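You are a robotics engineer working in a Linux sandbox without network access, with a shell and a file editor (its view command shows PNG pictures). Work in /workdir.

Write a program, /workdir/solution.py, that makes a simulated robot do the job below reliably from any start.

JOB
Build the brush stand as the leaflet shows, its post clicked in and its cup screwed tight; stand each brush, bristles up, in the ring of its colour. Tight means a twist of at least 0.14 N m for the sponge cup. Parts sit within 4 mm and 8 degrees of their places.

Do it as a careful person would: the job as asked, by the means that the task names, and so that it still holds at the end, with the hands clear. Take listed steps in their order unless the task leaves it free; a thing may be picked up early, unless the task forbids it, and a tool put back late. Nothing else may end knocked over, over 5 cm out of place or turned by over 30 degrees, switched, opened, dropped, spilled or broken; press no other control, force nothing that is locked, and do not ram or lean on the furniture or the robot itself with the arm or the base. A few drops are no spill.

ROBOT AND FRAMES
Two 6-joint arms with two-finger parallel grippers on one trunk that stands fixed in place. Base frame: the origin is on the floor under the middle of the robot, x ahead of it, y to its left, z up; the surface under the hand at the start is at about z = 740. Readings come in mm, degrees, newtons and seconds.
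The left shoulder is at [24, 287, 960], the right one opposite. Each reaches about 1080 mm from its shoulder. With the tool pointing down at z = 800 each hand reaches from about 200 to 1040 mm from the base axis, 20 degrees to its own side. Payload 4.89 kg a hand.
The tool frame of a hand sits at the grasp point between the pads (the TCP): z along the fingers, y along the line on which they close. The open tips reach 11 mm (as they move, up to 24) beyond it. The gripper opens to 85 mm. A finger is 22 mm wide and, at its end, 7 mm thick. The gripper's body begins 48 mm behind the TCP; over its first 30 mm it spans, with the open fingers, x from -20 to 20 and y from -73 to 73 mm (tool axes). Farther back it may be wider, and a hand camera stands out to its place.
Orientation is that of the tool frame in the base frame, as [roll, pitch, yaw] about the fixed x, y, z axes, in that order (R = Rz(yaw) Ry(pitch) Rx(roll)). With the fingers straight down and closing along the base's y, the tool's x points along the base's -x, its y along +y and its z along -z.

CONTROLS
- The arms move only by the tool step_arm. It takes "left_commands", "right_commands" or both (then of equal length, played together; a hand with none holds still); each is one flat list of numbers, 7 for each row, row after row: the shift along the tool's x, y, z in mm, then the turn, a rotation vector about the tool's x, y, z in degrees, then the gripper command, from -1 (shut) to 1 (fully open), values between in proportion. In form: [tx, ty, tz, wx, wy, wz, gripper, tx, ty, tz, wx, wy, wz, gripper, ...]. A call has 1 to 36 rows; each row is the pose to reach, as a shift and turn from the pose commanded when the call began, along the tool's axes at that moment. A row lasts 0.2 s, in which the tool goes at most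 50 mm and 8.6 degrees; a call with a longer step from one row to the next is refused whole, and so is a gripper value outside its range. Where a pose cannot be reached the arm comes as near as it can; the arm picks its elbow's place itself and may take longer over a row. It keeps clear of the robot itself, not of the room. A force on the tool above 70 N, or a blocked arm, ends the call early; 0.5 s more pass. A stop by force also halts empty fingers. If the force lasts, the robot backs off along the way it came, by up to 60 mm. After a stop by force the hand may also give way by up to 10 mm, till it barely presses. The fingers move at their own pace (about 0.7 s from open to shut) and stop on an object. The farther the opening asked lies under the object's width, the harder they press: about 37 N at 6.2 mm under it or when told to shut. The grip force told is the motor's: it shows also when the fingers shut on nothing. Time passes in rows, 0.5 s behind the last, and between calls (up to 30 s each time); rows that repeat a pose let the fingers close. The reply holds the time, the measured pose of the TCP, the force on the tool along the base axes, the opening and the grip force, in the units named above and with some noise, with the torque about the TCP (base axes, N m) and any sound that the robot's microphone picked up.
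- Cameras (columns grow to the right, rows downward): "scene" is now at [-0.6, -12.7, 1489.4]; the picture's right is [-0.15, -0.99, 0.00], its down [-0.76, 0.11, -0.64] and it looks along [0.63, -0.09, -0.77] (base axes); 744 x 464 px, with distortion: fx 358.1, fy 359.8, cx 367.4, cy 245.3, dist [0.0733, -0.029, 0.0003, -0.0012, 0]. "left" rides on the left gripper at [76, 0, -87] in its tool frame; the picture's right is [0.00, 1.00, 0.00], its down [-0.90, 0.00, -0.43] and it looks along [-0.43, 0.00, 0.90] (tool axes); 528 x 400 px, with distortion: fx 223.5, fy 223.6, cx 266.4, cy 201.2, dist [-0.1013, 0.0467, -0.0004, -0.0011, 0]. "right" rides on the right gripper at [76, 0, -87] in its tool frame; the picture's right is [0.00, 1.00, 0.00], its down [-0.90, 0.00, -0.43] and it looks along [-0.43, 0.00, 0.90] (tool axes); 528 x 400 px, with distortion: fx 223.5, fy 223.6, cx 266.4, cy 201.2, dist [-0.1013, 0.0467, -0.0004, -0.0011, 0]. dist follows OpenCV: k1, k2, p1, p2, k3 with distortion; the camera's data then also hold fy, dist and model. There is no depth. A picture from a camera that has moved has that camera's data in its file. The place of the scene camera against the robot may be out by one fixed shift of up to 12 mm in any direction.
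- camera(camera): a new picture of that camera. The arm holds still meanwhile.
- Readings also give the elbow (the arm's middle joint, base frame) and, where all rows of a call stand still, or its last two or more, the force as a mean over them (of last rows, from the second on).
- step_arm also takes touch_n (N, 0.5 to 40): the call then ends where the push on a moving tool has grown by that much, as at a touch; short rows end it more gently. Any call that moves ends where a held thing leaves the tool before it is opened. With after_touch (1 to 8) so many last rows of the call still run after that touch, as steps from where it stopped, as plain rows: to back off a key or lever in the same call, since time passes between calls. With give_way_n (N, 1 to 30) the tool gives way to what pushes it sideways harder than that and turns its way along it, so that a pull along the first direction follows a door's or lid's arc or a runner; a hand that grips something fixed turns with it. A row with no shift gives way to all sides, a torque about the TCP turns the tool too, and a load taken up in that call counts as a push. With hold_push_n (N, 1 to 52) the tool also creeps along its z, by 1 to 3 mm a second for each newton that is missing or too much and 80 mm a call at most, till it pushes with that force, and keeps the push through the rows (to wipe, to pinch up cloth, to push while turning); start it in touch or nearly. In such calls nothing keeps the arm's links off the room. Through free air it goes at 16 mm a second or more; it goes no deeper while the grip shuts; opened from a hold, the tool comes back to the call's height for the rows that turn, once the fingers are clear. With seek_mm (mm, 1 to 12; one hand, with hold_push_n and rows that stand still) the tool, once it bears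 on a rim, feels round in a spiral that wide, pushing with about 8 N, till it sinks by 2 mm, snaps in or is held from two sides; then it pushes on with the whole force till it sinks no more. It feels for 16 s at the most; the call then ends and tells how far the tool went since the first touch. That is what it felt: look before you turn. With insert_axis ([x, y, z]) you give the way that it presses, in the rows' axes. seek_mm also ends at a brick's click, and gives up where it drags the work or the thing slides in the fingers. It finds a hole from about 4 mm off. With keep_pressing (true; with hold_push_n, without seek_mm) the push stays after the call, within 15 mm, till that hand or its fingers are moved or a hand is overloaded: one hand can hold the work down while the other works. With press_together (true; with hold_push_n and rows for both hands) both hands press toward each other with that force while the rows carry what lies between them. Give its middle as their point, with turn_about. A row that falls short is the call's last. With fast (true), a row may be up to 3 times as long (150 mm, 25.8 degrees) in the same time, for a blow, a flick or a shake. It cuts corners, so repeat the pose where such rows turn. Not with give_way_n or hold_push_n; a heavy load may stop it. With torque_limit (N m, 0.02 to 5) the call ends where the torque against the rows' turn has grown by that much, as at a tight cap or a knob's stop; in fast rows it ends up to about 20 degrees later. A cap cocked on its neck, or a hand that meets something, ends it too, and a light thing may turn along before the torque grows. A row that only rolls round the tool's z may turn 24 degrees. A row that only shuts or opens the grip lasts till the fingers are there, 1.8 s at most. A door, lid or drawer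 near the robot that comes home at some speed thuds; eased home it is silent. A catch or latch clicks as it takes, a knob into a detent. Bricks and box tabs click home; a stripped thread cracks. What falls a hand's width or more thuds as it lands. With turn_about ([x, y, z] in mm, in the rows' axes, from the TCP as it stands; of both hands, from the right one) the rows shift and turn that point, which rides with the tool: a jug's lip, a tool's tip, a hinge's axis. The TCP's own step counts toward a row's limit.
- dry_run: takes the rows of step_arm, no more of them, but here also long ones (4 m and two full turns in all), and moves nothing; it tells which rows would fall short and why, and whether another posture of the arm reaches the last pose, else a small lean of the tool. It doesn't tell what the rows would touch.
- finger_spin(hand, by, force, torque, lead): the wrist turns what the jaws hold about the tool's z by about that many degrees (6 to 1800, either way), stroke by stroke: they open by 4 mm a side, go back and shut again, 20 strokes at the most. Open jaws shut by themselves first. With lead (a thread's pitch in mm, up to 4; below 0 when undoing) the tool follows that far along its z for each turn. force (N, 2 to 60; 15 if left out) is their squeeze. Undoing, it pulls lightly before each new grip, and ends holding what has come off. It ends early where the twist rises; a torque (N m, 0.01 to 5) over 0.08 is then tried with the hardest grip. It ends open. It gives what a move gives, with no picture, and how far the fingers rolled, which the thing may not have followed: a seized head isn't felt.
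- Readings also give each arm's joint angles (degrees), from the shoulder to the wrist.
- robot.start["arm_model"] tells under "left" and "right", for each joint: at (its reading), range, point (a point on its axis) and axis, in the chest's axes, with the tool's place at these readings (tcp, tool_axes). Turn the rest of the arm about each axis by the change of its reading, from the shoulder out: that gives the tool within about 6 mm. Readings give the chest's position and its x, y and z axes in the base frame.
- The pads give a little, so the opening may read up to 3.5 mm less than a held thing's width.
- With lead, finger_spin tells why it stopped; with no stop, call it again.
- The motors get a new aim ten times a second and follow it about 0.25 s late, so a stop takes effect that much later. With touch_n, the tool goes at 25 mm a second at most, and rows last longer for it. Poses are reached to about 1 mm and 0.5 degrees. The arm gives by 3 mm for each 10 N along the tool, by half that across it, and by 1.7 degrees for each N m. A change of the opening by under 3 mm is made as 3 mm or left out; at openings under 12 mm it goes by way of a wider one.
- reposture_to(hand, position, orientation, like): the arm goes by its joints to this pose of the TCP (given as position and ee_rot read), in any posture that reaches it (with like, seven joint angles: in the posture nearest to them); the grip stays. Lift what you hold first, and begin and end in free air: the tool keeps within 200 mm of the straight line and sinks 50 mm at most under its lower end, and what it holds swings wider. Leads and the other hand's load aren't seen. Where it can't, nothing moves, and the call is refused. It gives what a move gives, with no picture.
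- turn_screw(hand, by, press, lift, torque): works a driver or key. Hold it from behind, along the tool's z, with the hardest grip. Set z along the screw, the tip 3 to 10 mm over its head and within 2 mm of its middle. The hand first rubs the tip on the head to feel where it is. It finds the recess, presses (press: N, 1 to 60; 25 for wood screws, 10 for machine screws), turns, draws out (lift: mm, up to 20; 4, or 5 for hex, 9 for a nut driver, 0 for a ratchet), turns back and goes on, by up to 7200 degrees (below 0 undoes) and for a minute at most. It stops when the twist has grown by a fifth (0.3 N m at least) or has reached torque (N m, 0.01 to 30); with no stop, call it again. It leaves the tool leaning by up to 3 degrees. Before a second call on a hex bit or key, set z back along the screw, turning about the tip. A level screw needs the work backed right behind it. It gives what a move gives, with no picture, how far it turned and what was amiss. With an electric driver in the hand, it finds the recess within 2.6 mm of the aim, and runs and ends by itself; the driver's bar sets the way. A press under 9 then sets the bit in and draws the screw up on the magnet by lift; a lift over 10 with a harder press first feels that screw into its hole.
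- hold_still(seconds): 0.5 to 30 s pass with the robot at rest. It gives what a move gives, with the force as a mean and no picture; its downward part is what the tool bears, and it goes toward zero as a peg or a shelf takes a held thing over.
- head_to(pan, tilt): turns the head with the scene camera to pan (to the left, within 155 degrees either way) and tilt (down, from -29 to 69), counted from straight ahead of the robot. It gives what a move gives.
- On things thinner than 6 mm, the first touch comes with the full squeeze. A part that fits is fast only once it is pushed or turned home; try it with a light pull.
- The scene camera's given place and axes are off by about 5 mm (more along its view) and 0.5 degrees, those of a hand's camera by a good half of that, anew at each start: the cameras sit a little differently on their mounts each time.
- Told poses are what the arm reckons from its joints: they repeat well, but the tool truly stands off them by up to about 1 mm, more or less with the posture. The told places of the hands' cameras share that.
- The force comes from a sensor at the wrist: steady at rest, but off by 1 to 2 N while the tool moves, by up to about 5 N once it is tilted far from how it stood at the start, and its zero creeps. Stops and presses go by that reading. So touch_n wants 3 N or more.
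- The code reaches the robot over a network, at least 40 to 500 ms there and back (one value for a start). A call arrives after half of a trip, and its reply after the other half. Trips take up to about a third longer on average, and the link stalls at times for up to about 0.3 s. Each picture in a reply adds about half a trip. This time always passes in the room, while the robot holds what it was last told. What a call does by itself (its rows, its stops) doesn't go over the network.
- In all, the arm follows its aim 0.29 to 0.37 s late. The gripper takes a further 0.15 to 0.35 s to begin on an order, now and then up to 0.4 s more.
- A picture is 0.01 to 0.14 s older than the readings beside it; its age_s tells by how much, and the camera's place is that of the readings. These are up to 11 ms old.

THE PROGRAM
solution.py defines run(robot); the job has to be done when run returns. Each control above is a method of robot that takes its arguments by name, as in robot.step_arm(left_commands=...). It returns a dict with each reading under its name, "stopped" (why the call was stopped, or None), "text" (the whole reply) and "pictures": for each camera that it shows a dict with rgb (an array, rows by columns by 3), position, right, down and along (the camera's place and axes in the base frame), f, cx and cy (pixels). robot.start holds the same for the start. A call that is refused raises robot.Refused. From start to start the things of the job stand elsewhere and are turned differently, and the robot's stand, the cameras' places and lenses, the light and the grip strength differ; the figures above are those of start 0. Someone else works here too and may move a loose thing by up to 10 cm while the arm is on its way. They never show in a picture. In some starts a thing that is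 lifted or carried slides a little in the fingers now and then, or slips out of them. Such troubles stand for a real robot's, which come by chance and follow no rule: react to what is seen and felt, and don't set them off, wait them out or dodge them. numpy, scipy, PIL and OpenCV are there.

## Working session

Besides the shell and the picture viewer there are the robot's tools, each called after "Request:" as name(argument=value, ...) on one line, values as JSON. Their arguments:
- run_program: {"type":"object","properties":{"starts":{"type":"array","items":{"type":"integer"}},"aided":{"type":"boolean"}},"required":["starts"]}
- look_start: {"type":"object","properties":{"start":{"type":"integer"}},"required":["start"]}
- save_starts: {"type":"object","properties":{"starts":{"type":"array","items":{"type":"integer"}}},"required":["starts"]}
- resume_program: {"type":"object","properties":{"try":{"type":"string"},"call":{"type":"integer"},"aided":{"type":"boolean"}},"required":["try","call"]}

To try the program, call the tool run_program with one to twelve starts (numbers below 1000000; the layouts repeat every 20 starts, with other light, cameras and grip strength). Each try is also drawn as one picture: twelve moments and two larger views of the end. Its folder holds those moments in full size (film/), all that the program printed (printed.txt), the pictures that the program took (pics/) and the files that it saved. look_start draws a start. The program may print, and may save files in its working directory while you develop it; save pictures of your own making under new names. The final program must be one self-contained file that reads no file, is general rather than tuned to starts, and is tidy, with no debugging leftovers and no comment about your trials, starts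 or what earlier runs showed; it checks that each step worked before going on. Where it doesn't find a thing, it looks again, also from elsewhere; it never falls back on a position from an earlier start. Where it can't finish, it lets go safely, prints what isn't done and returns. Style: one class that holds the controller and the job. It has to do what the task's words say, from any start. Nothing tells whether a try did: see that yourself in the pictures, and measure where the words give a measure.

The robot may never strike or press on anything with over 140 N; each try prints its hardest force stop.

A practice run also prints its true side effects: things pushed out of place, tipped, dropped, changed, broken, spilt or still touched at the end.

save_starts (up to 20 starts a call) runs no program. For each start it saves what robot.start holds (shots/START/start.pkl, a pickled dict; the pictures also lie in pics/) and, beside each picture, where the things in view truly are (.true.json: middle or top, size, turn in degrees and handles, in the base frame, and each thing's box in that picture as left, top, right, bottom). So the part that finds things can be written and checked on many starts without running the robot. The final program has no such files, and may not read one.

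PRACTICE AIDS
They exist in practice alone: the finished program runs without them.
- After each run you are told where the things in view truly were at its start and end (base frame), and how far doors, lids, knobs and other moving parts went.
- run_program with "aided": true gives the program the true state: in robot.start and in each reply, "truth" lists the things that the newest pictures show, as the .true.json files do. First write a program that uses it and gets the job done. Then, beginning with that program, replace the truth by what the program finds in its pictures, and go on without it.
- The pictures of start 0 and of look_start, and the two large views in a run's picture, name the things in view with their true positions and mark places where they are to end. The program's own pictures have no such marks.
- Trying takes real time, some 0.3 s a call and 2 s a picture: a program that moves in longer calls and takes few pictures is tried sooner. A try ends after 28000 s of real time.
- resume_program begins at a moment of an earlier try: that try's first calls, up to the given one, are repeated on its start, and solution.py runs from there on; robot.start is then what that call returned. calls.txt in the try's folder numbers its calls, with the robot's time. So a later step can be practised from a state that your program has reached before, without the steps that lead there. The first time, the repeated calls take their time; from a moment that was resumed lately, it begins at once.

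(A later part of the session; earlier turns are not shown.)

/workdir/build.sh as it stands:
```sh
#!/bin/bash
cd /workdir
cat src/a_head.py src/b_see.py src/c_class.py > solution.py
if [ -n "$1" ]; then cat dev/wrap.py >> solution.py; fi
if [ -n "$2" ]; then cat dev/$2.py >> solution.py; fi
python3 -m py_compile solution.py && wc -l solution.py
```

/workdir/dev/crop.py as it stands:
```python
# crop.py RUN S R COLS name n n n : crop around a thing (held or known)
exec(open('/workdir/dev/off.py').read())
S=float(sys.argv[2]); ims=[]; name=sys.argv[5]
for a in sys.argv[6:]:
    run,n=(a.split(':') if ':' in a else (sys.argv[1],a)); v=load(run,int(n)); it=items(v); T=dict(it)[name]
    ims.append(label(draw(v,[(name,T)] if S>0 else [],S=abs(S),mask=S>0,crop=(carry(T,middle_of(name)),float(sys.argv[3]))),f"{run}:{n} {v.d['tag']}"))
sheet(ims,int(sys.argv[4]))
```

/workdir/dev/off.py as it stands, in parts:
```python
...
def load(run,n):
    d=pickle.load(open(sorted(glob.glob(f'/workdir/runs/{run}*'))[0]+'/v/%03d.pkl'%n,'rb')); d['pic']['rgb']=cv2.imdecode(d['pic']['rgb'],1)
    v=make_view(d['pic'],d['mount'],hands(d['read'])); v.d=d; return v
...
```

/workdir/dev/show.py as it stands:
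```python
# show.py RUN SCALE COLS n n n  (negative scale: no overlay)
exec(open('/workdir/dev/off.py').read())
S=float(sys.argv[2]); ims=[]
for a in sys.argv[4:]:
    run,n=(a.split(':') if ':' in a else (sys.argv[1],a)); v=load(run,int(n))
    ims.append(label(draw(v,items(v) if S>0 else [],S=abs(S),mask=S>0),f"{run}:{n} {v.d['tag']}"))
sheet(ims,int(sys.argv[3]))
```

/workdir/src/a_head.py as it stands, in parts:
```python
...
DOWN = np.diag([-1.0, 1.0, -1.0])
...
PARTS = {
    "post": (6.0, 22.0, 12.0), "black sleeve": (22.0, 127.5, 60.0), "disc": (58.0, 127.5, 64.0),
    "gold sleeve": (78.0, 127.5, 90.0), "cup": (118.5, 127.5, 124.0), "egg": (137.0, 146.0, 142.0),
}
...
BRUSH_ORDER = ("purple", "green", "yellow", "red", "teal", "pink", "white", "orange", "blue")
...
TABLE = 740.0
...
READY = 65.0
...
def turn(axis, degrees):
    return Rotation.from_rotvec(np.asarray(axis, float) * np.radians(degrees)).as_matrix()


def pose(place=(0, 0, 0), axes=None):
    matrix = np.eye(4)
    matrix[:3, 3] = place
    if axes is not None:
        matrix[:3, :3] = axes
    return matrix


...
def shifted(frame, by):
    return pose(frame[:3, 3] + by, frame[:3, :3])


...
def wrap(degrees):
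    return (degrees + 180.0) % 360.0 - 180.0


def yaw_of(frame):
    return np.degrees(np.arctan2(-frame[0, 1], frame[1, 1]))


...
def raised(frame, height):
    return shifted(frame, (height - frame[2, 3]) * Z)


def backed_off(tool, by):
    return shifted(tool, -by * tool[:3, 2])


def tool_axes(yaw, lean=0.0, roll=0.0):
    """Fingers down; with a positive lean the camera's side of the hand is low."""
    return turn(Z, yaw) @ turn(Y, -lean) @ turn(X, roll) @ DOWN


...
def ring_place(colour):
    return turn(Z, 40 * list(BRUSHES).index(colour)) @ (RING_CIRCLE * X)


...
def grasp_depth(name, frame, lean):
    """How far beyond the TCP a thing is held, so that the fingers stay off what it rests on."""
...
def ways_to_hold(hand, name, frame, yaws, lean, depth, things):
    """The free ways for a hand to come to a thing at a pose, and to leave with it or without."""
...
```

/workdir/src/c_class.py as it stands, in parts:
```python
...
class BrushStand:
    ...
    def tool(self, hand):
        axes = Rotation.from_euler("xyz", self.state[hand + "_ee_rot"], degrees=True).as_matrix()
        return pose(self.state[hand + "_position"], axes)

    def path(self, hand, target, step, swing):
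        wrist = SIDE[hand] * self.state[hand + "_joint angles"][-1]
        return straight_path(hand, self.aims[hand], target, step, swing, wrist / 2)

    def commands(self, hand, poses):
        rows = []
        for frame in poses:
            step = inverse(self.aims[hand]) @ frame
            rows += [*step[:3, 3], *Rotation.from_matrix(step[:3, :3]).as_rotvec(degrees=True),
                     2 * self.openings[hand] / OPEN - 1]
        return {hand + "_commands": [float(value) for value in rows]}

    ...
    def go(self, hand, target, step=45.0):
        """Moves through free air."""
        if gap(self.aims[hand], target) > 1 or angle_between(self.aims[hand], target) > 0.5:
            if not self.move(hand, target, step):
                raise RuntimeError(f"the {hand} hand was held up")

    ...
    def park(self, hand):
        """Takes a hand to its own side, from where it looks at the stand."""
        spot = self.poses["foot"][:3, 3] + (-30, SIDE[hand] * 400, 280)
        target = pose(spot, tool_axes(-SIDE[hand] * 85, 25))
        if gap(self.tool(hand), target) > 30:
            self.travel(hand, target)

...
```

Request:
run_program(starts=[8,17,22,23], aided=true)

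```text
start 8: the program ran to its end; ended at 897 s after 461 calls; force stops 0; side effects: none; picture: runs/017_start8/film.png
truly, at the start (base frame, mm): black sleeve middle [505.0, 274.0, 753.0], turned 90.0 degrees; guide disc middle [741.0, 231.0, 766.0], turned 93.0 degrees; gold sleeve middle [546.0, 186.0, 776.0], turned 102.0 degrees; blending egg middle [565.0, 341.0, 783.0], turned 167.0 degrees; pink powder brush middle [745.0, -249.0, 832.0], turned -91.0 degrees; teal crease brush middle [595.0, -187.0, 820.0], turned -91.0 degrees; red blush brush middle [670.0, -188.0, 828.0], turned -91.0 degrees; yellow shadow brush middle [594.0, -307.0, 818.0], turned -91.0 degrees; purple buffing brush middle [669.0, -308.0, 826.0], turned -91.0 degrees; green brow brush middle [670.0, -248.0, 816.0], turned -91.0 degrees; blue contour brush middle [744.0, -309.0, 828.0], turned -91.0 degrees; orange smudge brush middle [595.0, -247.0, 816.0], turned -91.0 degrees; white highlight brush middle [745.0, -189.0, 830.0], turned -91.0 degrees; gold post middle [625.0, 341.0, 805.0], turned -92.0 degrees; sponge cup middle [603.0, 239.0, 769.0], turned -11.0 degrees; brush block middle [669.0, -248.0, 758.0], turned -91.0 degrees
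truly, at the end (base frame, mm): guide disc middle [676.0, 0.0, 808.0], turned -91.0 degrees; gold sleeve middle [672.0, 0.0, 838.0], turned 86.0 degrees; blending egg middle [672.0, 0.0, 905.0], turned 138.0 degrees; pink powder brush middle [745.0, -249.0, 832.0], turned -91.0 degrees; teal crease brush middle [643.0, 52.0, 820.0], turned -91.0 degrees; red blush brush middle [684.0, 59.0, 828.0], turned -46.0 degrees; yellow shadow brush middle [718.0, 38.0, 818.0], turned -151.0 degrees; purple buffing brush middle [732.0, 0.0, 826.0], turned -61.0 degrees; green brow brush middle [718.0, -38.0, 816.0], turned -47.0 degrees; blue contour brush middle [744.0, -309.0, 828.0], turned -91.0 degrees; orange smudge brush middle [595.0, -247.0, 816.0], turned -91.0 degrees; white highlight brush middle [745.0, -189.0, 830.0], turned -91.0 degrees; sponge cup middle [672.0, 0.0, 872.0], turned -39.0 degrees; brush block middle [669.0, -248.0, 758.0], turned -91.0 degrees; marble foot middle [676.0, 0.0, 751.0], turned -90.0 degrees; parts board middle [674.0, 261.0, 748.0], turned -92.0 degrees
the pink has moved; trying again
the pink has moved; trying again
the pink is not where it was; trying again
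Traceback (most recent call last):
  File "solution.py", line 1338, in run
    try: _experiment(job)
         ~~~~~~~~~~~^^^^^
  File "solution.py", line 1334, in _experiment
    def _experiment(job): job.run()
                          ~~~~~~~^^
  File "solution.py", line 1257, in run
    raise RuntimeError(name)
RuntimeError: pink

real 488 cpu 42

start 17: the program ran to its end; ended at 625 s after 582 calls; force stops 0; side effects: none; picture: runs/017_start17/film.png
truly, at the start (base frame, mm): black sleeve middle [416.0, 207.0, 774.0], turned 176.0 degrees; guide disc middle [528.0, 290.0, 766.0], turned -90.0 degrees; gold sleeve middle [406.0, 272.0, 776.0], turned -67.0 degrees; blending egg middle [295.0, 208.0, 758.0], turned 75.0 degrees; pink powder brush middle [553.0, -171.0, 832.0], turned -85.0 degrees; teal crease brush middle [398.0, -123.0, 820.0], turned -85.0 degrees; red blush brush middle [473.0, -117.0, 828.0], turned -85.0 degrees; yellow shadow brush middle [408.0, -243.0, 818.0], turned -85.0 degrees; purple buffing brush middle [483.0, -237.0, 826.0], turned -85.0 degrees; green brow brush middle [478.0, -177.0, 816.0], turned -85.0 degrees; blue contour brush middle [558.0, -231.0, 828.0], turned -85.0 degrees; orange smudge brush middle [403.0, -183.0, 816.0], turned -85.0 degrees; white highlight brush middle [548.0, -111.0, 830.0], turned -85.0 degrees; gold post middle [423.0, 368.0, 805.0], turned -90.0 degrees; sponge cup middle [342.0, 388.0, 769.0], turned 108.0 degrees; parts board middle [476.0, 290.0, 748.0], turned -90.0 degrees
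truly, at the end (base frame, mm): guide disc middle [475.0, 49.0, 808.0], turned -90.0 degrees; gold sleeve middle [471.0, 49.0, 838.0], turned -96.0 degrees; blending egg middle [471.0, 49.0, 905.0], turned 120.0 degrees; pink powder brush middle [553.0, -171.0, 832.0], turned -85.0 degrees; teal crease brush middle [398.0, -123.0, 820.0], turned -85.0 degrees; red blush brush middle [473.0, -117.0, 828.0], turned -85.0 degrees; yellow shadow brush middle [408.0, -243.0, 818.0], turned -85.0 degrees; purple buffing brush middle [531.0, 50.0, 826.0], turned -58.0 degrees; green brow brush middle [516.0, 11.0, 816.0], turned -26.0 degrees; blue contour brush middle [558.0, -231.0, 828.0], turned -85.0 degrees; orange smudge brush middle [403.0, -183.0, 816.0], turned -85.0 degrees; white highlight brush middle [548.0, -111.0, 830.0], turned -85.0 degrees; sponge cup middle [471.0, 50.0, 872.0], turned 68.0 degrees; brush stand leaflet middle [747.0, 44.0, 873.0], turned -85.0 degrees; parts board middle [476.0, 290.0, 748.0], turned -90.0 degrees; brush block middle [478.0, -177.0, 758.0], turned -85.0 degrees
the egg left the fingers; trying again
there is no free way to take the yellow; trying again
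there is no free way to take the yellow; trying again
there is no free way to take the yellow; trying again
Traceback (most recent call last):
  File "solution.py", line 1338, in run
    try: _experiment(job)
         ~~~~~~~~~~~^^^^^
  File "solution.py", line 1334, in _experiment
    def _experiment(job): job.run()
                          ~~~~~~~^^
  File "solution.py", line 1257, in run
    raise RuntimeError(name)
RuntimeError: yellow

real 392 cpu 43

start 22: the program ran to its end; ended at 659 s after 418 calls; force stops 0; side effects: none; picture: runs/017_start22/film.png
truly, at the start (base frame, mm): black sleeve middle [416.0, 342.0, 774.0], turned -166.0 degrees; guide disc middle [586.0, 260.0, 766.0], turned -88.0 degrees; gold sleeve middle [397.0, 244.0, 776.0], turned 68.0 degrees; blending egg middle [420.0, 185.0, 783.0], turned -88.0 degrees; pink powder brush middle [590.0, -223.0, 832.0], turned -87.0 degrees; teal crease brush middle [437.0, -171.0, 820.0], turned -87.0 degrees; red blush brush middle [512.0, -167.0, 828.0], turned -87.0 degrees; yellow shadow brush middle [444.0, -291.0, 818.0], turned -87.0 degrees; purple buffing brush middle [519.0, -287.0, 826.0], turned -87.0 degrees; green brow brush middle [515.0, -227.0, 816.0], turned -87.0 degrees; blue contour brush middle [594.0, -282.0, 828.0], turned -87.0 degrees; orange smudge brush middle [440.0, -231.0, 816.0], turned -87.0 degrees; white highlight brush middle [587.0, -163.0, 830.0], turned -87.0 degrees; gold post middle [479.0, 335.0, 805.0], turned -88.0 degrees; sponge cup middle [451.0, 251.0, 769.0], turned -88.0 degrees; brush block middle [515.0, -227.0, 758.0], turned -87.0 degrees
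truly, at the end (base frame, mm): guide disc middle [525.0, 1.0, 808.0], turned -90.0 degrees; gold sleeve middle [521.0, 1.0, 838.0], turned 69.0 degrees; blending egg middle [521.0, 1.0, 905.0], turned -104.0 degrees; pink powder brush middle [590.0, -223.0, 832.0], turned -87.0 degrees; teal crease brush middle [492.0, 53.0, 820.0], turned -88.0 degrees; red blush brush middle [532.0, 60.0, 828.0], turned -40.0 degrees; yellow shadow brush middle [568.0, 40.0, 818.0], turned 154.0 degrees; purple buffing brush middle [582.0, 1.0, 826.0], turned -57.0 degrees; green brow brush middle [568.0, -38.0, 816.0], turned -42.0 degrees; blue contour brush middle [594.0, -282.0, 828.0], turned -87.0 degrees; orange smudge brush middle [440.0, -231.0, 816.0], turned -87.0 degrees; white highlight brush middle [587.0, -163.0, 830.0], turned -87.0 degrees; sponge cup middle [521.0, 1.0, 872.0], turned -129.0 degrees; brush block middle [515.0, -227.0, 758.0], turned -87.0 degrees; marble foot middle [525.0, 1.0, 751.0], turned -90.0 degrees; parts board middle [534.0, 258.0, 748.0], turned -88.0 degrees
the pink is not where it was; trying again
the pink has moved; trying again
the pink is not where it was; trying again
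Traceback (most recent call last):
  File "solution.py", line 1338, in run
    try: _experiment(job)
         ~~~~~~~~~~~^^^^^
  File "solution.py", line 1334, in _experiment
    def _experiment(job): job.run()
                          ~~~~~~~^^
  File "solution.py", line 1257, in run
    raise RuntimeError(name)
RuntimeError: pink

real 403 cpu 39

start 23: the program ran to its end; ended at 740 s after 405 calls; force stops 0; side effects: none; picture: runs/017_start23/film.png
truly, at the start (base frame, mm): black sleeve middle [582.0, 180.0, 774.0], turned -113.0 degrees; guide disc middle [739.0, 256.0, 766.0], turned -99.0 degrees; gold sleeve middle [809.0, 112.0, 776.0], turned 133.0 degrees; blending egg middle [561.0, 120.0, 783.0], turned -90.0 degrees; pink powder brush middle [732.0, -304.0, 832.0], turned -89.0 degrees; teal crease brush middle [581.0, -247.0, 820.0], turned -89.0 degrees; red blush brush middle [656.0, -245.0, 828.0], turned -89.0 degrees; yellow shadow brush middle [583.0, -367.0, 818.0], turned -89.0 degrees; purple buffing brush middle [658.0, -365.0, 826.0], turned -89.0 degrees; green brow brush middle [657.0, -305.0, 816.0], turned -89.0 degrees; blue contour brush middle [733.0, -364.0, 828.0], turned -89.0 degrees; orange smudge brush middle [582.0, -307.0, 816.0], turned -89.0 degrees; white highlight brush middle [731.0, -244.0, 830.0], turned -89.0 degrees; gold post middle [623.0, 268.0, 805.0], turned -90.0 degrees; sponge cup middle [686.0, 119.0, 769.0], turned 69.0 degrees; parts board middle [676.0, 190.0, 748.0], turned -90.0 degrees
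truly, at the end (base frame, mm): guide disc middle [676.0, -49.0, 808.0], turned -90.0 degrees; gold sleeve middle [672.0, -49.0, 838.0], turned 113.0 degrees; blending egg middle [672.0, -49.0, 905.0], turned -107.0 degrees; pink powder brush middle [732.0, -304.0, 832.0], turned -89.0 degrees; teal crease brush middle [641.0, 3.0, 820.0], turned -89.0 degrees; red blush brush middle [682.0, 9.0, 828.0], turned -43.0 degrees; yellow shadow brush middle [718.0, -10.0, 818.0], turned -150.0 degrees; purple buffing brush middle [732.0, -49.0, 826.0], turned -60.0 degrees; green brow brush middle [718.0, -88.0, 816.0], turned -45.0 degrees; blue contour brush middle [733.0, -364.0, 828.0], turned -89.0 degrees; orange smudge brush middle [582.0, -307.0, 816.0], turned -89.0 degrees; white highlight brush middle [731.0, -244.0, 830.0], turned -89.0 degrees; sponge cup middle [671.0, -50.0, 872.0], turned 2.0 degrees; brush block middle [657.0, -306.0, 758.0], turned -89.0 degrees; marble foot middle [675.0, -50.0, 751.0], turned -90.0 degrees; parts board middle [676.0, 190.0, 748.0], turned -90.0 degrees
the pink is not where it was; trying again
the pink is not where it was; trying again
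the pink has moved; trying again
Traceback (most recent call last):
  File "solution.py", line 1338, in run
    try: _experiment(job)
         ~~~~~~~~~~~^^^^^
  File "solution.py", line 1334, in _experiment
    def _experiment(job): job.run()
                          ~~~~~~~^^
  File "solution.py", line 1257, in run
    raise RuntimeError(name)
RuntimeError: pink

real 417 cpu 39
```

```bash
cd /workdir && grep -h -A14 "> pick right pink" runs/017_start22/log.txt | sed 's/  */ /g' | cut -c1-170 | head -24; for s in 8 17 22 23; do echo "== $s"; grep -E "held |SLID|!|heard" runs/017_start$s/log.txt | sed -e 's/  */ /g' -e 's/held \[[^]]*\] \[[^]]*\] \([a-z ]*\)\[.*| err/\1/' -e 's/ yaw.*tilt/ t/' -e 's/\. step.*heard/heard/' | cut -c1-70 | tr '\n' ';'; echo; done
```

```text
 634.2 > pick right pink
 634.2 > choose_grasp right pink
 634.2 [(np.float64(0.55), array([-14.9, 55. , -0. ]), 28.0), (np.float64(0.05), array([30., 55., 0.]), 40.0)]
 634.2 < choose_grasp cpu 1.2
 638.0 . step r [434.5 53.4 947.1] [ 0.3 45.1 0. ] F [-0.4 1. 2.8] g 28.5 0.0 
 640.5 . step r [ 525.7 -204.1 947.5] [-14.8 54.8 0. ] F [-1.9 1.9 1.8] g 28.5 0.1 
 642.0 . step r [ 525.6 -204. 877. ] [-15. 55. 0.2] F [-2.1 1.5 2.1] g 28.0 0.1 
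 642.0 * view 106 right
 642.0 > measure block ['pink', 'white', 'orange', 'blue']
 642.0 < measure True cpu 0.1 
 block [ 500.8 -226.6 758. ] yaw 1.6 tilt 0.0 | err [-14.2 0.4 0. ] yaw 3.0 tilt 0 
 pink [ 575.8 -224.5 832.5] yaw -1.8 tilt 0.0 | err [-14.2 -1.5 0.5] yaw 3.0 tilt 0 
 white [ 574.1 -164.6 829.5] yaw -1.8 tilt 0.0 | err [-12.9 -1.6 -0.5] yaw 3.0 tilt 0 
 orange [ 425.8 -228.6 815.5] yaw -1.8 tilt 0.0 | err [-14.2 2.4 -0.5] yaw 3.0 tilt 0 
 blue [ 577.4 -284.5 827.5] yaw -1.8 tilt 0.0 | err [-16.6 -2.5 -0.5] yaw 3.0 tilt 0
--
 644.2 > pick right pink
 644.2 > choose_grasp right pink
 644.2 [(np.float64(0.55), array([-16.8, 55. , -0. ]), 28.0), (np.float64(0.05), array([30., 55., 0.]), 40.0)]
 644.2 < choose_grasp cpu 1.2
 647.0 . step r [ 513. -205.7 914.7] [-16.7 55. 0.2] F [-2.3 1.3 1.1] g 28.0 0.2 
 648.3 . step r [ 512.9 -205.6 876.9] [-16.7 55. 0.2] F [-1.8 1.7 1.7] g 28.0 0.1 
 648.3 * view 107 right
 648.3 > measure block ['pink', 'white', 'orange', 'blue']
== 8
 93.9 post  [0.3 0.1 0.3] t 0; 106.0 heard: snap']; 213.2 black sleeve  [-0.8 -0.2 1.4] t 179; 213.2 SLID black sleeve tool axes [0.5 0.6 1.4] tilt 179; 304.1 disc  [-0.9 -0.2 0. ] t 0; 324.2 . step l [672.1 0.4 829.4] [-60. 0.3 0. ] F [-0.6 -0.3 1.1] g 3; 324.2 ["left joints allow a turn about the tool's z of: [140.0, -210.; 370.0 gold sleeve  [1.6 0.1 0.1] t 0; 423.5 cup  [ 0.8 -0.3 0.3] t 0; 595.5 egg  [ 0.6 -0.4 0.4] t 0; 639.1 purple  [ 0.6 -1.7 0.2] t 0; 686.7 green  [-0.2 -0.7 -0.3] t 1; 742.1 yellow  [-1.4 2.4 -0.5] t 0; 789.8 red  [-1.8 1.1 0. ] t 0; 837.6 teal  [-2.8 0.5 0. ] t 1; 868.5 ! pick RuntimeError('the pink has moved'); 868.5 ! fetch RuntimeError('the pink has moved'); 868.5 ! install RuntimeError('the pink has moved'); 878.6 ! pick RuntimeError('the pink has moved'); 878.6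 ! fetch RuntimeError('the pink has moved'); 878.6 ! install RuntimeError('the pink has moved'); 893.6 ! pick RuntimeError('the pink is not where it was'); 893.6 ! fetch RuntimeError('the pink is not where it was'); 893.6 ! install RuntimeError('the pink is not where it was');
== 17
 73.3 post  [ 1.5 -1.3 0.3] t 0; 82.2 heard: snap']; 123.9 black sleeve  [ 0.4 -1.1 0.2] t 0; 165.6 disc  [ 0.5 -1.4 0.5] t 0; 209.0 gold sleeve  [ 0.6 -1.3 -0.1] t 0; 248.3 cup  [ 0.8 -0.8 0.6] t 0; 408.4 ! pick RuntimeError('the egg left the fingers'); 408.4 ! fetch RuntimeError('the egg left the fingers'); 408.4 ! install RuntimeError('the egg left the fingers'); 409.8 . step l [297.9 206.6 845. ] [ 2.5 -0.1 -0.1] F [-0.3 -0.3 -1.4; 513.7 egg  [ 0.3 -0.4 -0.4] t 4; 513.7 SLID egg tool axes [ 0. 0.2 -0.6] tilt 4; 549.6 purple  [ 0.9 -1.6 -0.5] t 0; 587.2 green  [ 0.5 -1.2 -0.9] t 0; 600.6 ! fetch RuntimeError('there is no free way to take the yellow'); 600.6 ! install RuntimeError('there is no free way to take the yellow; 608.7 ! fetch RuntimeError('there is no free way to take the yellow'); 608.7 ! install RuntimeError('there is no free way to take the yellow; 616.7 ! fetch RuntimeError('there is no free way to take the yellow'); 616.7 ! install RuntimeError('there is no free way to take the yellow;
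== 22
 75.1 post  [-0.8 -0.1 -0.7] t 0; 84.3 heard: snap']; 130.7 black sleeve  [-0.8 0.7 0.2] t 0; 177.7 disc  [-0.9 0.4 0.7] t 0; 222.4 gold sleeve  [-1.1 0.5 0.5] t 0; 265.3 cup  [-0.3 0.1 -0.2] t 0; 425.8 egg  [-0.8 0.6 0. ] t 1; 461.3 purple  [ 1.1 -2.1 -0.6] t 0; 500.2 green  [ 1.3 -0.8 -0.6] t 1; 544.3 yellow  [-0.2 1.2 -0.3] t 0; 581.5 red  [-1.2 0.1 -0.6] t 1; 620.8 teal  [-0.6 -0.3 0.2] t 1; 642.0 ! pick RuntimeError('the pink is not where it was'); 642.0 ! fetch RuntimeError('the pink is not where it was'); 642.0 ! install RuntimeError('the pink is not where it was'); 651.0 ! pick RuntimeError('the pink has moved'); 651.0 ! fetch RuntimeError('the pink has moved'); 651.0 ! install RuntimeError('the pink has moved'); 657.2 ! pick RuntimeError('the pink is not where it was'); 657.2 ! fetch RuntimeError('the pink is not where it was'); 657.2 ! install RuntimeError('the pink is not where it was');
== 23
 87.3 post  [0.4 0.6 0.3] t 0; 101.8 heard: snap']; 162.4 black sleeve  [1.3 0.6 0.5] t 0; 211.1 disc  [-0.4 -0.2 0.3] t 0; 259.4 gold sleeve  [-0.8 0.4 0.2] t 0; 304.8 cup  [-0.4 0.6 0. ] t 0; 474.5 egg  [ 0.1 -0.7 -0.3] t 4; 474.5 SLID egg tool axes [ 0.4 0.6 -0.3] tilt 4; 518.0 purple  [ 0.1 1.3 -1.1] t 0; 564.2 green  [ 0.2 1.6 -0.8] t 1; 615.3 yellow  [ 0.3 -0.3 0.4] t 1; 657.9 red  [-0.4 0.8 -1.3] t 1; 697.3 teal  [1.9 0.5 0. ] t 0; 722.3 ! pick RuntimeError('the pink is not where it was'); 722.3 ! fetch RuntimeError('the pink is not where it was'); 722.3 ! install RuntimeError('the pink is not where it was'); 729.6 ! pick RuntimeError('the pink is not where it was'); 729.6 ! fetch RuntimeError('the pink is not where it was'); 729.6 ! install RuntimeError('the pink is not where it was'); 737.4 ! pick RuntimeError('the pink has moved'); 737.4 ! fetch RuntimeError('the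 pink has moved'); 737.4 ! install RuntimeError('the pink has moved');
```

```bash
cd /workdir && python3 dev/show.py 017_start22 1 3 106 107 $(grep -A12 "> pick right pink" runs/017_start8/log.txt | grep view | head -1 | awk '{print "017_start8:"$4}'); grep -B22 -A4 "! pick RuntimeError('the egg" runs/017_start17/log.txt | grep -v "measure" | sed 's/  */ /g' | cut -c1-200; grep "409.8 .*step" runs/017_start17/log.txt;  grep -E "^ *3(0[4-9]|[12][0-9])\..*step" runs/017_start8/log.txt | sed 's/  */ /g' | cut -c1-200
```

```text
 390.3 []
 390.3 < choose_grasp cpu 1.9
 390.3 < pick cpu 1.9 egg [296.2 206.7 758.7] yaw -178.2 tilt 98.5 | err [ 1.2 -1.3 0.7] yaw 165.0 tilt 98
 390.3 > pick left egg
 390.3 > choose_grasp left egg
 390.3 [(np.float64(0.06), array([ 1.8, -0. , 0. ]), 63), (np.float64(0.11), array([120., -0., 0.]), 63)]
 390.3 < choose_grasp cpu 0.4
 396.6 . step l [297.5 206.7 892.7] [ 1.9 -0.1 0.1] F [-0.2 0. 0. ] g 63.2 0.0 
 398.1 . step l [297. 207.1 834. ] [ 2. -0.1 0.1] F [ 0.3 -0.5 -0.3] g 63.2 0.2 
 398.1 * view 64 left
 400.7 . step l [297.6 206.8 798.6] [ 2. -0.1 0.1] F [0.7 0. 0.3] g 63.2 0.1 {'touch_n': 5} 
 400.7 * view 65 left
 403.1 . step l [297.9 206.8 769. ] [ 2. -0.1 0.1] F [ 0.9 -0.3 0.6] g 63.2 0.0 {'touch_n': 5} 
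 403.1 * view 66 left
 405.7 . step l [297.9 206.8 769.2] [ 2.5 -0.1 0.1] F [ 0.8 -0.5 0.5] g 32.3 4.0 
 408.4 . step l [297.8 206.6 784.7] [ 2.5 -0.1 0.1] F [ 0.5 -0.5 -0.8] g 34.7 0.1 {'touch_n': 5} 
 408.4 ! pick RuntimeError('the egg left the fingers')
 408.4 ! fetch RuntimeError('the egg left the fingers')
 408.4 ! install RuntimeError('the egg left the fingers')
 408.4 > recover left egg
 409.8   . step l [297.9 206.6 845. ] [ 2.5 -0.1 -0.1] F [-0.3 -0.3 -1.4] g 32.0 0.1  stopped in row 4 (left hand): the held thing left the tool; the commanded pose is now the measured one 
 304.1 . step l [673. -1.1 923.5] [-59.5 0.1 0.2] F [-0.4 0.2 -1.1] g 31.7 27.4 
 307.3 . step l [673.3 -1.9 907.2] [-59.5 0.1 0.2] F [ 0. 0. -0.8] g 31.7 27.1 
 308.9 . step l [673.4 -0.9 904.5] [-59.5 0.1 0.2] F [-0.2 -0.4 -0.4] g 31.7 26.8 
 310.6 . step l [673.2 -1.1 903. ] [-59.5 0.1 0.2] F [-0.3 0.4 -0.5] g 31.7 26.4 
 312.8 . step l [673.5 -1.5 884. ] [-59.5 0.2 0.3] F [ 0.1 -0.1 -0.8] g 31.7 26.8 {'touch_n': 4} stopped in row 7 (left hand): TOUCH 
 314.6 . step l [673.3 -1.5 883.6] [-59.5 0.1 0.2] F [-0.3 0.3 -1.3] g 31.7 27.0 {'touch_n': 6} stopped in row 4 (left hand): TOUCH 
 316.9 . step l [672.8 -1. 876. ] [-59.5 0.1 0.2] F [-0.7 0.6 0.8] g 31.7 26.6 {'touch_n': 6} stopped in row 7 (left hand): TOUCH 
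 324.2 . step l [672.1 0.4 829.4] [-60. 0.3 0. ] F [-0.6 -0.3 1.1] g 31.7 27.1 {'hold_push_n': 8, 'seek_mm': 4} stopped in row 3 (left hand): it sank and bears again, or is held from two sides; the co
 327.1 . step l [672.1 0.4 829.4] [-60. 0.3 0. ] F [-0.6 -0.1 1. ] g 31.7 27.1 {'touch_n': 4} stopped in row 3 (left hand): TOUCH 
 329.1 . step l [672.1 0.4 829.3] [-60. 0.3 0. ] F [-0.5 -0.6 0.5] g 56.0 0.0 
```

View /workdir/pics/a.png

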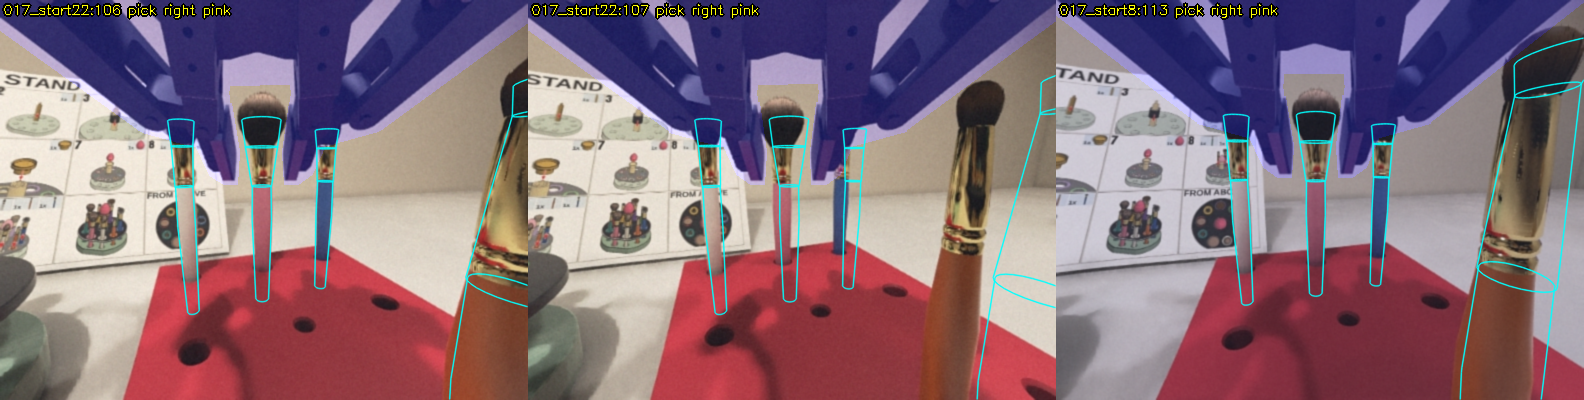

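```bash
cd /workdir && cat > dev/t8.py <<'E'
# t8.py RUN name : free takes / puts per lean, from end.pkl
exec(open('/workdir/dev/off.py').read())
e=pickle.load(open(f'/workdir/runs/{sys.argv[1]}/end.pkl','rb')); name=sys.argv[2]; P=e['poses']
seat=raised(P['disc']@pose(ring_place(name)),746)
for lean in (0,15,25,35,45,55,65,-25,-45):
    d=grasp_depth(name,P[name],lean)
    f=lambda ws:' '.join('%d:%.1f'%(wrap(yaw_of(w.tool@pose(axes=DOWN))),w.cost) for w in ws)
    print(lean,'take',f(ways_to_hold('right',name,P[name],range(0,360,15),lean,d,P)))
    print(lean,' put',f(ways_to_hold('right',name,seat,range(0,360,15),lean,d,P)))
E
python3 dev/t8.py 017_start17 yellow; grep -c dry_run runs/017_start17/calls.txt; grep -n " 60[0-9]\.\| 59[0-9]\." runs/017_start17/calls.txt | awk '{print $1,$2,$4}' | uniq -f2 | head; python3 dev/crop.py 017_start17 3 70 3 egg 64 65 66
```

```text
0 take 0:0.5 15:0.6 30:0.3 45:0.3 60:0.3 75:0.3 90:0.3 105:0.3 120:0.3 135:0.3 150:0.3 165:0.6 -149:0.4 -134:0.3 -119:0.3 -104:0.3 -89:0.3 -74:0.3 -59:0.3 -44:0.3 -29:0.3 -14:0.5
0  put 
15 take 0:0.4 15:0.2 30:0.2 45:0.2 60:0.2 75:0.2 90:0.2 105:0.2 120:0.3 135:0.3 150:0.3 -134:0.4 -104:0.4 -89:0.8 -74:0.4 -59:0.3 -44:0.2 -29:0.7 -14:0.9
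15  put -120:0.5 -105:0.3 -90:0.3 -75:0.8
25 take 0:0.3 15:0.1 30:0.1 45:0.1 60:0.1 75:0.1 90:0.1 105:0.1 120:0.1 135:0.1 150:0.2 -59:0.5 -44:0.8 -14:0.9
25  put -120:0.4 -105:0.2 -90:0.2 -75:0.2
35 take 0:0.1 15:0.0 30:0.0 45:0.1 60:0.1 75:0.1 90:0.1 105:0.1 120:0.1 135:0.1 150:0.1 -14:0.9
35  put -105:0.2 -90:0.1 -75:0.1 -60:0.4
45 take 0:0.1 15:0.0 30:0.0 45:0.1 60:0.1 75:0.1 90:0.1 105:0.1 120:0.1 135:0.1 150:0.1 -14:0.5
45  put -105:0.2 -90:0.1 -75:0.1 -60:0.2
55 take 0:0.0 15:0.0 30:0.0 45:0.1 60:0.1 75:0.1 90:0.1 105:0.1 120:0.1 135:0.1 150:0.2 -14:0.3
55  put -105:0.2 -90:0.1 -75:0.1 -60:0.1 -45:0.4
65 take 0:0.0 15:0.0 30:0.1 45:0.1 60:0.1 75:0.1 90:0.1 105:0.1 120:0.1 135:0.1 150:0.3 -14:0.2
65  put -105:0.2 -90:0.1 -75:0.1 -60:0.1 -45:0.2
-25 take 0:0.2 15:0.5 60:0.7 75:0.6 90:0.6 105:0.6 120:0.5 135:0.8 165:1.0 -149:0.2 -134:0.1 -119:0.1 -104:0.1 -89:0.1 -74:0.1 -59:0.1 -44:0.1 -29:0.1 -14:0.1
-25  put 44:0.4 59:0.3 74:0.2 89:0.1 104:0.2
-45 take 0:0.5 15:0.6 165:0.5 -149:0.1 -134:0.1 -119:0.1 -104:0.1 -89:0.1 -74:0.0 -59:0.0 -44:0.0 -29:0.0 -14:0.0
-45  put 29:0.3 44:0.3 59:0.2 74:0.1 89:0.1 104:0.1 119:0.1
275
373:373 593.9 step_arm
377:377 600.7 camera
379:379 603.1 dry_run
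446:446 608.7 step_arm
```

View /workdir/pics/a.png

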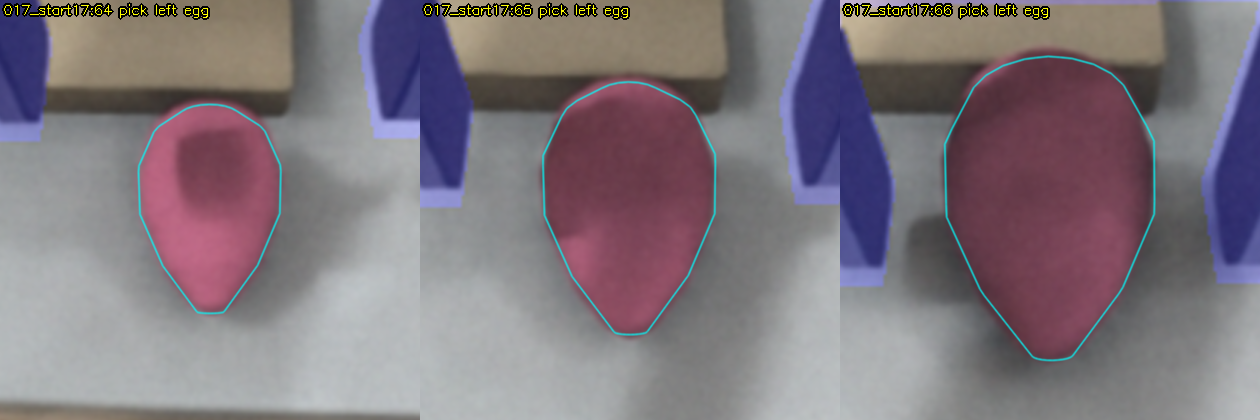

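```bash
cd /workdir && for s in 17 22 23; do echo == $s; awk '/> pick left egg/{f=1} /> release/{if(f&&g)exit} /> insert left egg/{g=1} f' runs/017_start$s/log.txt | grep "step" | sed -e 's/.*step l \[\([^]]*\)\] \[\([^]]*\)\] F \[[^]]*\] g/\1 |/' -e 's/  */ /g' | awk '{printf "z%s:%s/%s ", $3,$5,$6} END {print ""}'; done; grep -E "< (study|pick|find) " runs/017_start17/log.txt | grep egg | sed 's/  */ /g'
```

```text
== 17
z892.7:63.2/0.0 z834.:63.2/0.2 z798.6:63.2/0.1 z769.:63.2/0.0 z769.2:32.3/4.0 z784.7:34.7/0.1 z845.:32.0/0.1 z990.3:85.3/0.0 z989.4:85.3/0.1 z989.7:85.3/0.1 z989.7:85.3/0.0 z990.1:85.3/0.1 z892.8:85.3/0.2 z892.6:85.3/0.1 z892.4:85.3/0.0 z892.3:85.3/0.1 z892.4:85.3/0.0 z892.6:85.3/0.0 z892.8:85.3/0.1 z892.:63.2/0.0 z833.5:63.2/0.0 z798.1:63.2/0.1 z768.3:63.2/0.1 z768.5:32.6/3.0 z784.:32.6/3.3 z804.:32.6/3.3 z805.2:32.6/3.2 z805.3:32.6/3.5 z784.6:32.3/3.0 z784.6:63.2/0.1 z849.8:63.2/0.1 z908.7:85.3/0.0 z908.5:85.3/0.2 z908.1:85.3/0.0 z908.8:85.3/0.0 z908.2:85.3/0.1 z908.4:85.3/0.1 z908.:63.2/0.1 z908.7:63.2/0.2 z822.9:63.2/0.1 z800.1:63.2/0.0 z780.6:63.2/0.1 z780.7:32.6/3.2 z796.2:32.6/3.0 z943.4:32.6/3.8 z943.6:32.6/3.4 z943.2:32.6/3.2 z926.2:32.6/3.0 z923.9:32.6/3.0 z921.9:32.6/2.8 z910.3:30.9/13.2 
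== 22
z917.4:63.2/0.1 z856.8:63.2/0.1 z821.9:63.2/0.1 z791.9:63.2/0.1 z792.2:33.3/3.3 z807.4:32.8/3.6 z946.5:32.8/3.4 z945.8:32.8/4.0 z946.9:32.8/3.4 z930.1:32.8/2.8 z928.1:32.8/3.6 z925.8:32.8/3.6 z913.:32.8/3.0 
== 23
z917.4:62.9/0.0 z857.2:62.9/0.1 z822.1:62.9/0.0 z792.6:62.9/0.1 z792.8:33.3/3.6 z808.4:33.3/3.4 z947.4:32.8/3.3 z947.3:32.8/2.8 z930.4:32.8/3.0 z928.3:32.8/2.8 z926.4:32.8/3.3 z912.1:32.8/3.2 
 390.3 < study True cpu 0.6 egg [296.2 206.7 758.7] yaw -178.2 tilt 98.5 | err [ 1.2 -1.3 0.7] yaw 165.0 tilt 98
 390.3 < pick cpu 1.9 egg [296.2 206.7 758.7] yaw -178.2 tilt 98.5 | err [ 1.2 -1.3 0.7] yaw 165.0 tilt 98
 430.0 < study True cpu 0.6 egg [285.9 247.1 758.5] yaw -142.5 tilt 96.6 | err [ 1.9 -0.9 0.5] yaw 27.0 tilt 98
 430.0 < find cpu 1.6 egg [285.9 247.1 758.5] yaw -142.5 tilt 96.6 | err [ 1.9 -0.9 0.5] yaw 27.0 tilt 98
 442.1 < study True cpu 0.6 egg [285.6 247. 758.4] yaw -142.3 tilt 97.0 | err [ 1.6 -1. 0.4] yaw 27.0 tilt 98
 442.1 < pick cpu 2.0 egg [285.6 247. 758.4] yaw -142.3 tilt 97.0 | err [ 1.6 -1. 0.4] yaw 27.0 tilt 98
 487.4 < study True cpu 0.8 egg [477.1 288.2 774. ] yaw -59.7 tilt 94.1 | err [0.1 0.2 0. ] yaw 109.0 tilt 98
```

```bash
cd /workdir && cat > dev/e9.py <<'E'
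def _experiment(job):
    h='right'; job.h=h; why={}
    for fx,fy in ((471,49),(471,-100),(672,49)):
        F=pose((fx,fy,740)); job.poses={'table':pose(TABLE*Z),'foot':F,'leaflet':F@pose(168*X,turn(Y,35)),'block':pose((fx,fy-235,740))}
        job.park('left'); job.go(h,pose((fx,fy-150,1000),tool_axes(20)))
        for n in PARTS: job.poses[n]=job.seat(n)
        for n in BRUSH_ORDER:
            seat=job.seat(n); row=''
            for lean in (45,25,-45):
                row+=' | %d:'%lean
                for w in ways_to_hold(h,n,seat,range(0,360,15),lean,grasp_depth(n,seat,lean),job.poses):
                    ts=[shifted(w.tool,150*Z),backed_off(w.tool,READY),w.tool]
                    above=raised(ts[0],max(job.aims[h][2,3],ts[0][2,3]))
                    t=job.robot.dry_run(**job.commands(h,job.path(h,above,250,60)+ts))['text']
                    k='B' if "robot's body" in t else 'O' if 'other arm' in t else 'J' if 'joint 6' in t else 'X' if 'fall short' in t else ''
                    if k=='X': why[t[:150]]=1
                    row+=' %d%s'%(wrap(w.yaw),k)
            print(fx,fy,n,row,file=job.lf); job.poses[n]=seat
    for t in list(why)[:4]: print('why',t,file=job.lf)
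E
./build.sh dev e9
```

```text
1361 solution.py
```

Request:
run_program(starts=[17], aided=true)

```text
start 17: the program ran to its end; ended at 54 s after 445 calls; force stops 0; side effects: none; picture: runs/018_start17/film.png
truly, at the start (base frame, mm): black sleeve middle [416.0, 207.0, 774.0], turned 176.0 degrees; guide disc middle [528.0, 290.0, 766.0], turned -90.0 degrees; gold sleeve middle [406.0, 272.0, 776.0], turned -67.0 degrees; blending egg middle [295.0, 208.0, 758.0], turned 75.0 degrees; pink powder brush middle [553.0, -171.0, 832.0], turned -85.0 degrees; teal crease brush middle [398.0, -123.0, 820.0], turned -85.0 degrees; red blush brush middle [473.0, -117.0, 828.0], turned -85.0 degrees; yellow shadow brush middle [408.0, -243.0, 818.0], turned -85.0 degrees; purple buffing brush middle [483.0, -237.0, 826.0], turned -85.0 degrees; green brow brush middle [478.0, -177.0, 816.0], turned -85.0 degrees; blue contour brush middle [558.0, -231.0, 828.0], turned -85.0 degrees; orange smudge brush middle [403.0, -183.0, 816.0], turned -85.0 degrees; white highlight brush middle [548.0, -111.0, 830.0], turned -85.0 degrees; gold post middle [423.0, 368.0, 805.0], turned -90.0 degrees; sponge cup middle [342.0, 388.0, 769.0], turned 108.0 degrees; parts board middle [476.0, 290.0, 748.0], turned -90.0 degrees
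truly, at the end (base frame, mm): black sleeve middle [416.0, 207.0, 774.0], turned 176.0 degrees; guide disc middle [528.0, 290.0, 766.0], turned -90.0 degrees; gold sleeve middle [406.0, 272.0, 776.0], turned -67.0 degrees; blending egg middle [295.0, 208.0, 758.0], turned 75.0 degrees; pink powder brush middle [553.0, -171.0, 832.0], turned -85.0 degrees; teal crease brush middle [398.0, -123.0, 820.0], turned -85.0 degrees; red blush brush middle [473.0, -117.0, 828.0], turned -85.0 degrees; yellow shadow brush middle [408.0, -243.0, 818.0], turned -85.0 degrees; purple buffing brush middle [483.0, -237.0, 826.0], turned -85.0 degrees; green brow brush middle [478.0, -177.0, 816.0], turned -85.0 degrees; blue contour brush middle [558.0, -231.0, 828.0], turned -85.0 degrees; orange smudge brush middle [403.0, -183.0, 816.0], turned -85.0 degrees; white highlight brush middle [548.0, -111.0, 830.0], turned -85.0 degrees; gold post middle [423.0, 368.0, 805.0], turned -90.0 degrees; sponge cup middle [342.0, 388.0, 769.0], turned 108.0 degrees; brush stand leaflet middle [747.0, 44.0, 873.0], turned -85.0 degrees
real 61 cpu 15
```

```bash
cd /workdir && grep -v "step" runs/018_start17/log.txt | cut -c1-330
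```

```text
471 49 purple  | 45: 90 105 120 135 150 165 -180 -120 -105 -90 | 25: | -45: 0 15 30X 45X 60 75 90 -90 -75 -60 -45 -30 -15
471 49 green  | 45: 60 75 90 105 120 135 150 | 25: 75 90 105 120 135 | -45: -120 -105 -90 -75 -60 -45 -30
471 49 yellow  | 45: -105X -90 -75 -60 | 25: -120 -105 -90 -75 | -45: 30X 45X 60X 75X 90 105 120
471 49 red  | 45: -105 -90 -75 -60 -45 -30 -15 | 25: | -45: 60X 75 90 105 120 135 150 165
471 49 teal  | 45: 0 15 30 -75 -60 -45 -30 -15 | 25: 0 15 -60 -45 -30 -15 | -45: 105 120 135 150 165 -180 -165
471 49 pink  | 45: 0 15 30 45 60 -45 -30 -15 | 25: | -45: 135 150 165 -180 -165 -120
471 49 white  | 45: 15 30 45 60 75 90 105 | 25: | -45: -165 -120 -105 -90 -75
471 49 orange  | 45: 45 60 75 90 105 120 | 25: 60 75 90 105 120 135 | -45: -120 -105 -90 -75 -60
471 49 blue  | 45: 75 90 105 120 | 25: | -45: -105 -90 -75 -60
471 -100 purple  | 45: 90 105 120 135 150 165 -120 -105 -90 | 25: | -45: 0 15 30 45 60 75 90 -90 -75 -60 -45 -30 -15
471 -100 green  | 45: 60 75 90 105 120 135 150 | 25: 75 90 105 120 135 | -45: -120 -105 -90 -75 -60 -45 -30
471 -100 yellow  | 45: -120 -105 -90 -75 -60 | 25: -120 -105 -90 -75 | -45: 30 45 60 75 90 105 120
471 -100 red  | 45: -120 -105 -90 -75 -60 -45 -30 -15 | 25: | -45: 60 75 90 105 120 135 150 165
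471 -100 teal  | 45: 0 15 30 -75 -60 -45 -30 -15 | 25: 0 15 -60 -45 -30 -15 | -45: 105 120 135 150 165 -180 -165
471 -100 pink  | 45: 0 15 30 45 60 -45 -30 -15 | 25: | -45: 135 150 165 -180 -165 -135 -120
471 -100 white  | 45: 15 30B 45B 60B 75 90 105 | 25: | -45: -135B -120B -105 -90 -75
471 -100 orange  | 45: 45B 60 75 90 105 120 | 25: 60 75 90 105 120 135 | -45: -135B -120 -105 -90 -75 -60
471 -100 blue  | 45: 75 90 105 120 | 25: | -45: -105 -90 -75 -60
672 49 purple  | 45: 90 105 120 135 150X 165X -180X -120X -105X -90X | 25: | -45: 0X 15X 30X 45X 60X 75X 90X -90 -75 -60 -45 -30X -15X
672 49 green  | 45: 60 75 90 105 120 135 150X | 25: 75 90 105 120 135 | -45: -120 -105 -90 -75 -60 -45 -30X
672 49 yellow  | 45: -120X -105X -90X -75X -60 | 25: -120X -105X -90X -75 | -45: 30X 45X 60X 75X 90X 105X 120
672 49 red  | 45: -120X -105X -90X -75X -60 -45 -30 -15 | 25: | -45: 60X 75X 90X 105X 120 135 150 165
672 49 teal  | 45: 0 15 30 -75X -60 -45 -30 -15 | 25: 0 15 -60 -45 -30 -15 | -45: 105X 120 135 150 165 -180 -165
672 49 pink  | 45: 0 15 30 45 60 -45 -30 -15 | 25: | -45: 135 150 165 -180 -165 -120
672 49 white  | 45: 15 30 45 60 75 90 105 | 25: | -45: -135 -120 -105 -90 -75
672 49 orange  | 45: 45 60 75 90 105 120 | 25: 60 75 90 105 120 135 | -45: -135 -120 -105 -90 -75 -60
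672 49 blue  | 45: 75 90 105 120 | 25: | -45: -105 -90 -75 -60
why right hand would fall short: row 4 (row 4: joint 3 at its end (1 is at the shoulder); short by 19.0 mm and 0.0 degrees; another posture of the arm rea
why right hand would fall short: row 4 (row 4: joint 3 at its end (1 is at the shoulder); short by 48.0 mm and 0.0 degrees; another posture of the arm rea
why right hand would fall short: row 6 (row 6: joint 3 at its end (1 is at the shoulder); short by 10.0 mm and 0.0 degrees; another posture of the arm rea
why right hand would fall short: row 2, 3, 4 (row 2: joint 3 at its end (1 is at the shoulder); short by 5.0 mm and 1.0 degrees; another posture of the ar
```

```bash
cd /workdir && awk '/> install right green/{f=1} f' runs/017_start17/log.txt | grep -E "step|\[\(np|\[\]" | sed 's/  */ /g' | cut -c1-110 | tail -22; python3 - <<'E'
exec(open('/workdir/dev/off.py').read())
import os
n=len(os.listdir('/workdir/runs/017_start17/v')); v=load('017_start17',n); print(n,v.d['read']['right_joint angles'],v.d['read']['right_position'],v.d['read']['left_position'])
E
sed -n 379,381p runs/017_start17/calls.txt | cut -c1-300
```

```text
 563.9 [(np.float64(0.21), array([75., 35., 0.]), 35.0), (np.float64(0.38), array([135.1, 35. , 0. ]), 23.0)]
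 567.6 . step r [559. -0.8 956.8] [120. 45.1 -0.1] F [ 0. 0.7 -1.6] g 34.7 0.0 
 570.2 . step r [ 466.4 -222.7 957. ] [75.2 34.9 -0.3] F [ 0.4 1.5 -0.9] g 34.7 0.0 
 571.7 . step r [ 466.1 -222.9 897. ] [75.2 34.8 -0.2] F [-0.2 1.7 -0.7] g 34.7 0.0 
 574.4 . step r [ 470.7 -204.3 867.6] [75.2 34.8 -0.2] F [-0.6 1.7 0.1] g 34.7 0.1 {'touch_n': 5} 
 576.8 . step r [ 475.2 -188.2 843.8] [75.2 34.8 -0.3] F [-0.3 1. 0.2] g 34.7 0.0 {'touch_n': 5} 
 578.5 . step r [ 475.2 -187.1 843.6] [75.2 34.9 -0.3] F [ 0.1 0.5 -0.5] g 12.2 32.5 
 580.5 . step r [ 474.7 -187.2 859.2] [75.2 34.8 -0.2] F [-0.2 1.4 -0.7] g 12.2 31.5 {'touch_n': 5} 
 582.5 . step r [ 475.5 -188.4 1026.9] [75.2 34.8 -0.2] F [ 0.2 1.1 -1.8] g 12.2 31.9 
 585.5 . step r [ 523.7 3.5 1027.6] [135.3 35.2 -0.2] F [ 0.6 0.1 -1.2] g 12.2 31.8 
 587.2 . step r [525.2 1.3 927.4] [135.1 34.7 0.2] F [ 0.4 -0.2 -0.6] g 12.2 32.3 
 589.1 . step r [524. 3.1 910.6] [135.1 34.8 0.2] F [ 0.9 0.6 -0.6] g 12.2 31.9 
 593.9 . step r [523.7 3.3 892.8] [135.1 34.8 0.2] F [ 0.5 0.4 -0.2] g 12.2 31.8 {'touch_n': 3} 
 597.1 . step r [524.2 3.9 843.5] [135.1 34.8 0.1] F [0.7 1.3 0.1] g 12.2 31.9 {'touch_n': 4} stopped in row 1
 598.7 . step r [524.2 3.9 843.5] [135.1 34.8 0.1] F [ 0.7 0.5 -1. ] g 22.8 0.0 
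 600.6 . step r [549.7 -23. 897. ] [135.1 34.8 0.1] F [ 0.8 0. -0.4] g 22.8 0.0 
 600.6 []
 608.7 . step r [576.6 -48.5 950.3] [135.1 34.8 0.1] F [ 0. 0.3 -1.5] g 22.8 0.1 
 608.7 []
 616.7 . step r [ 602.6 -74.5 1004. ] [135.1 34.8 0.1] F [ 0.6 1.1 -1.5] g 22.8 0.0 
 616.7 []
 624.6 . step r [ 629.4 -100.7 1057.1] [135.1 34.8 0.1] F [ 0.2 0.2 -1. ] g 22.8 0.1 
103 [15.3, 30.2, 0.0, 90.3, 101.4, 60.4, -124.9] [549.7, -23.0, 897.0] [442.2, 446.8, 1019.7]
379 603.1 s dry_run
380 603.1 s dry_run
381 603.2 s dry_run
```

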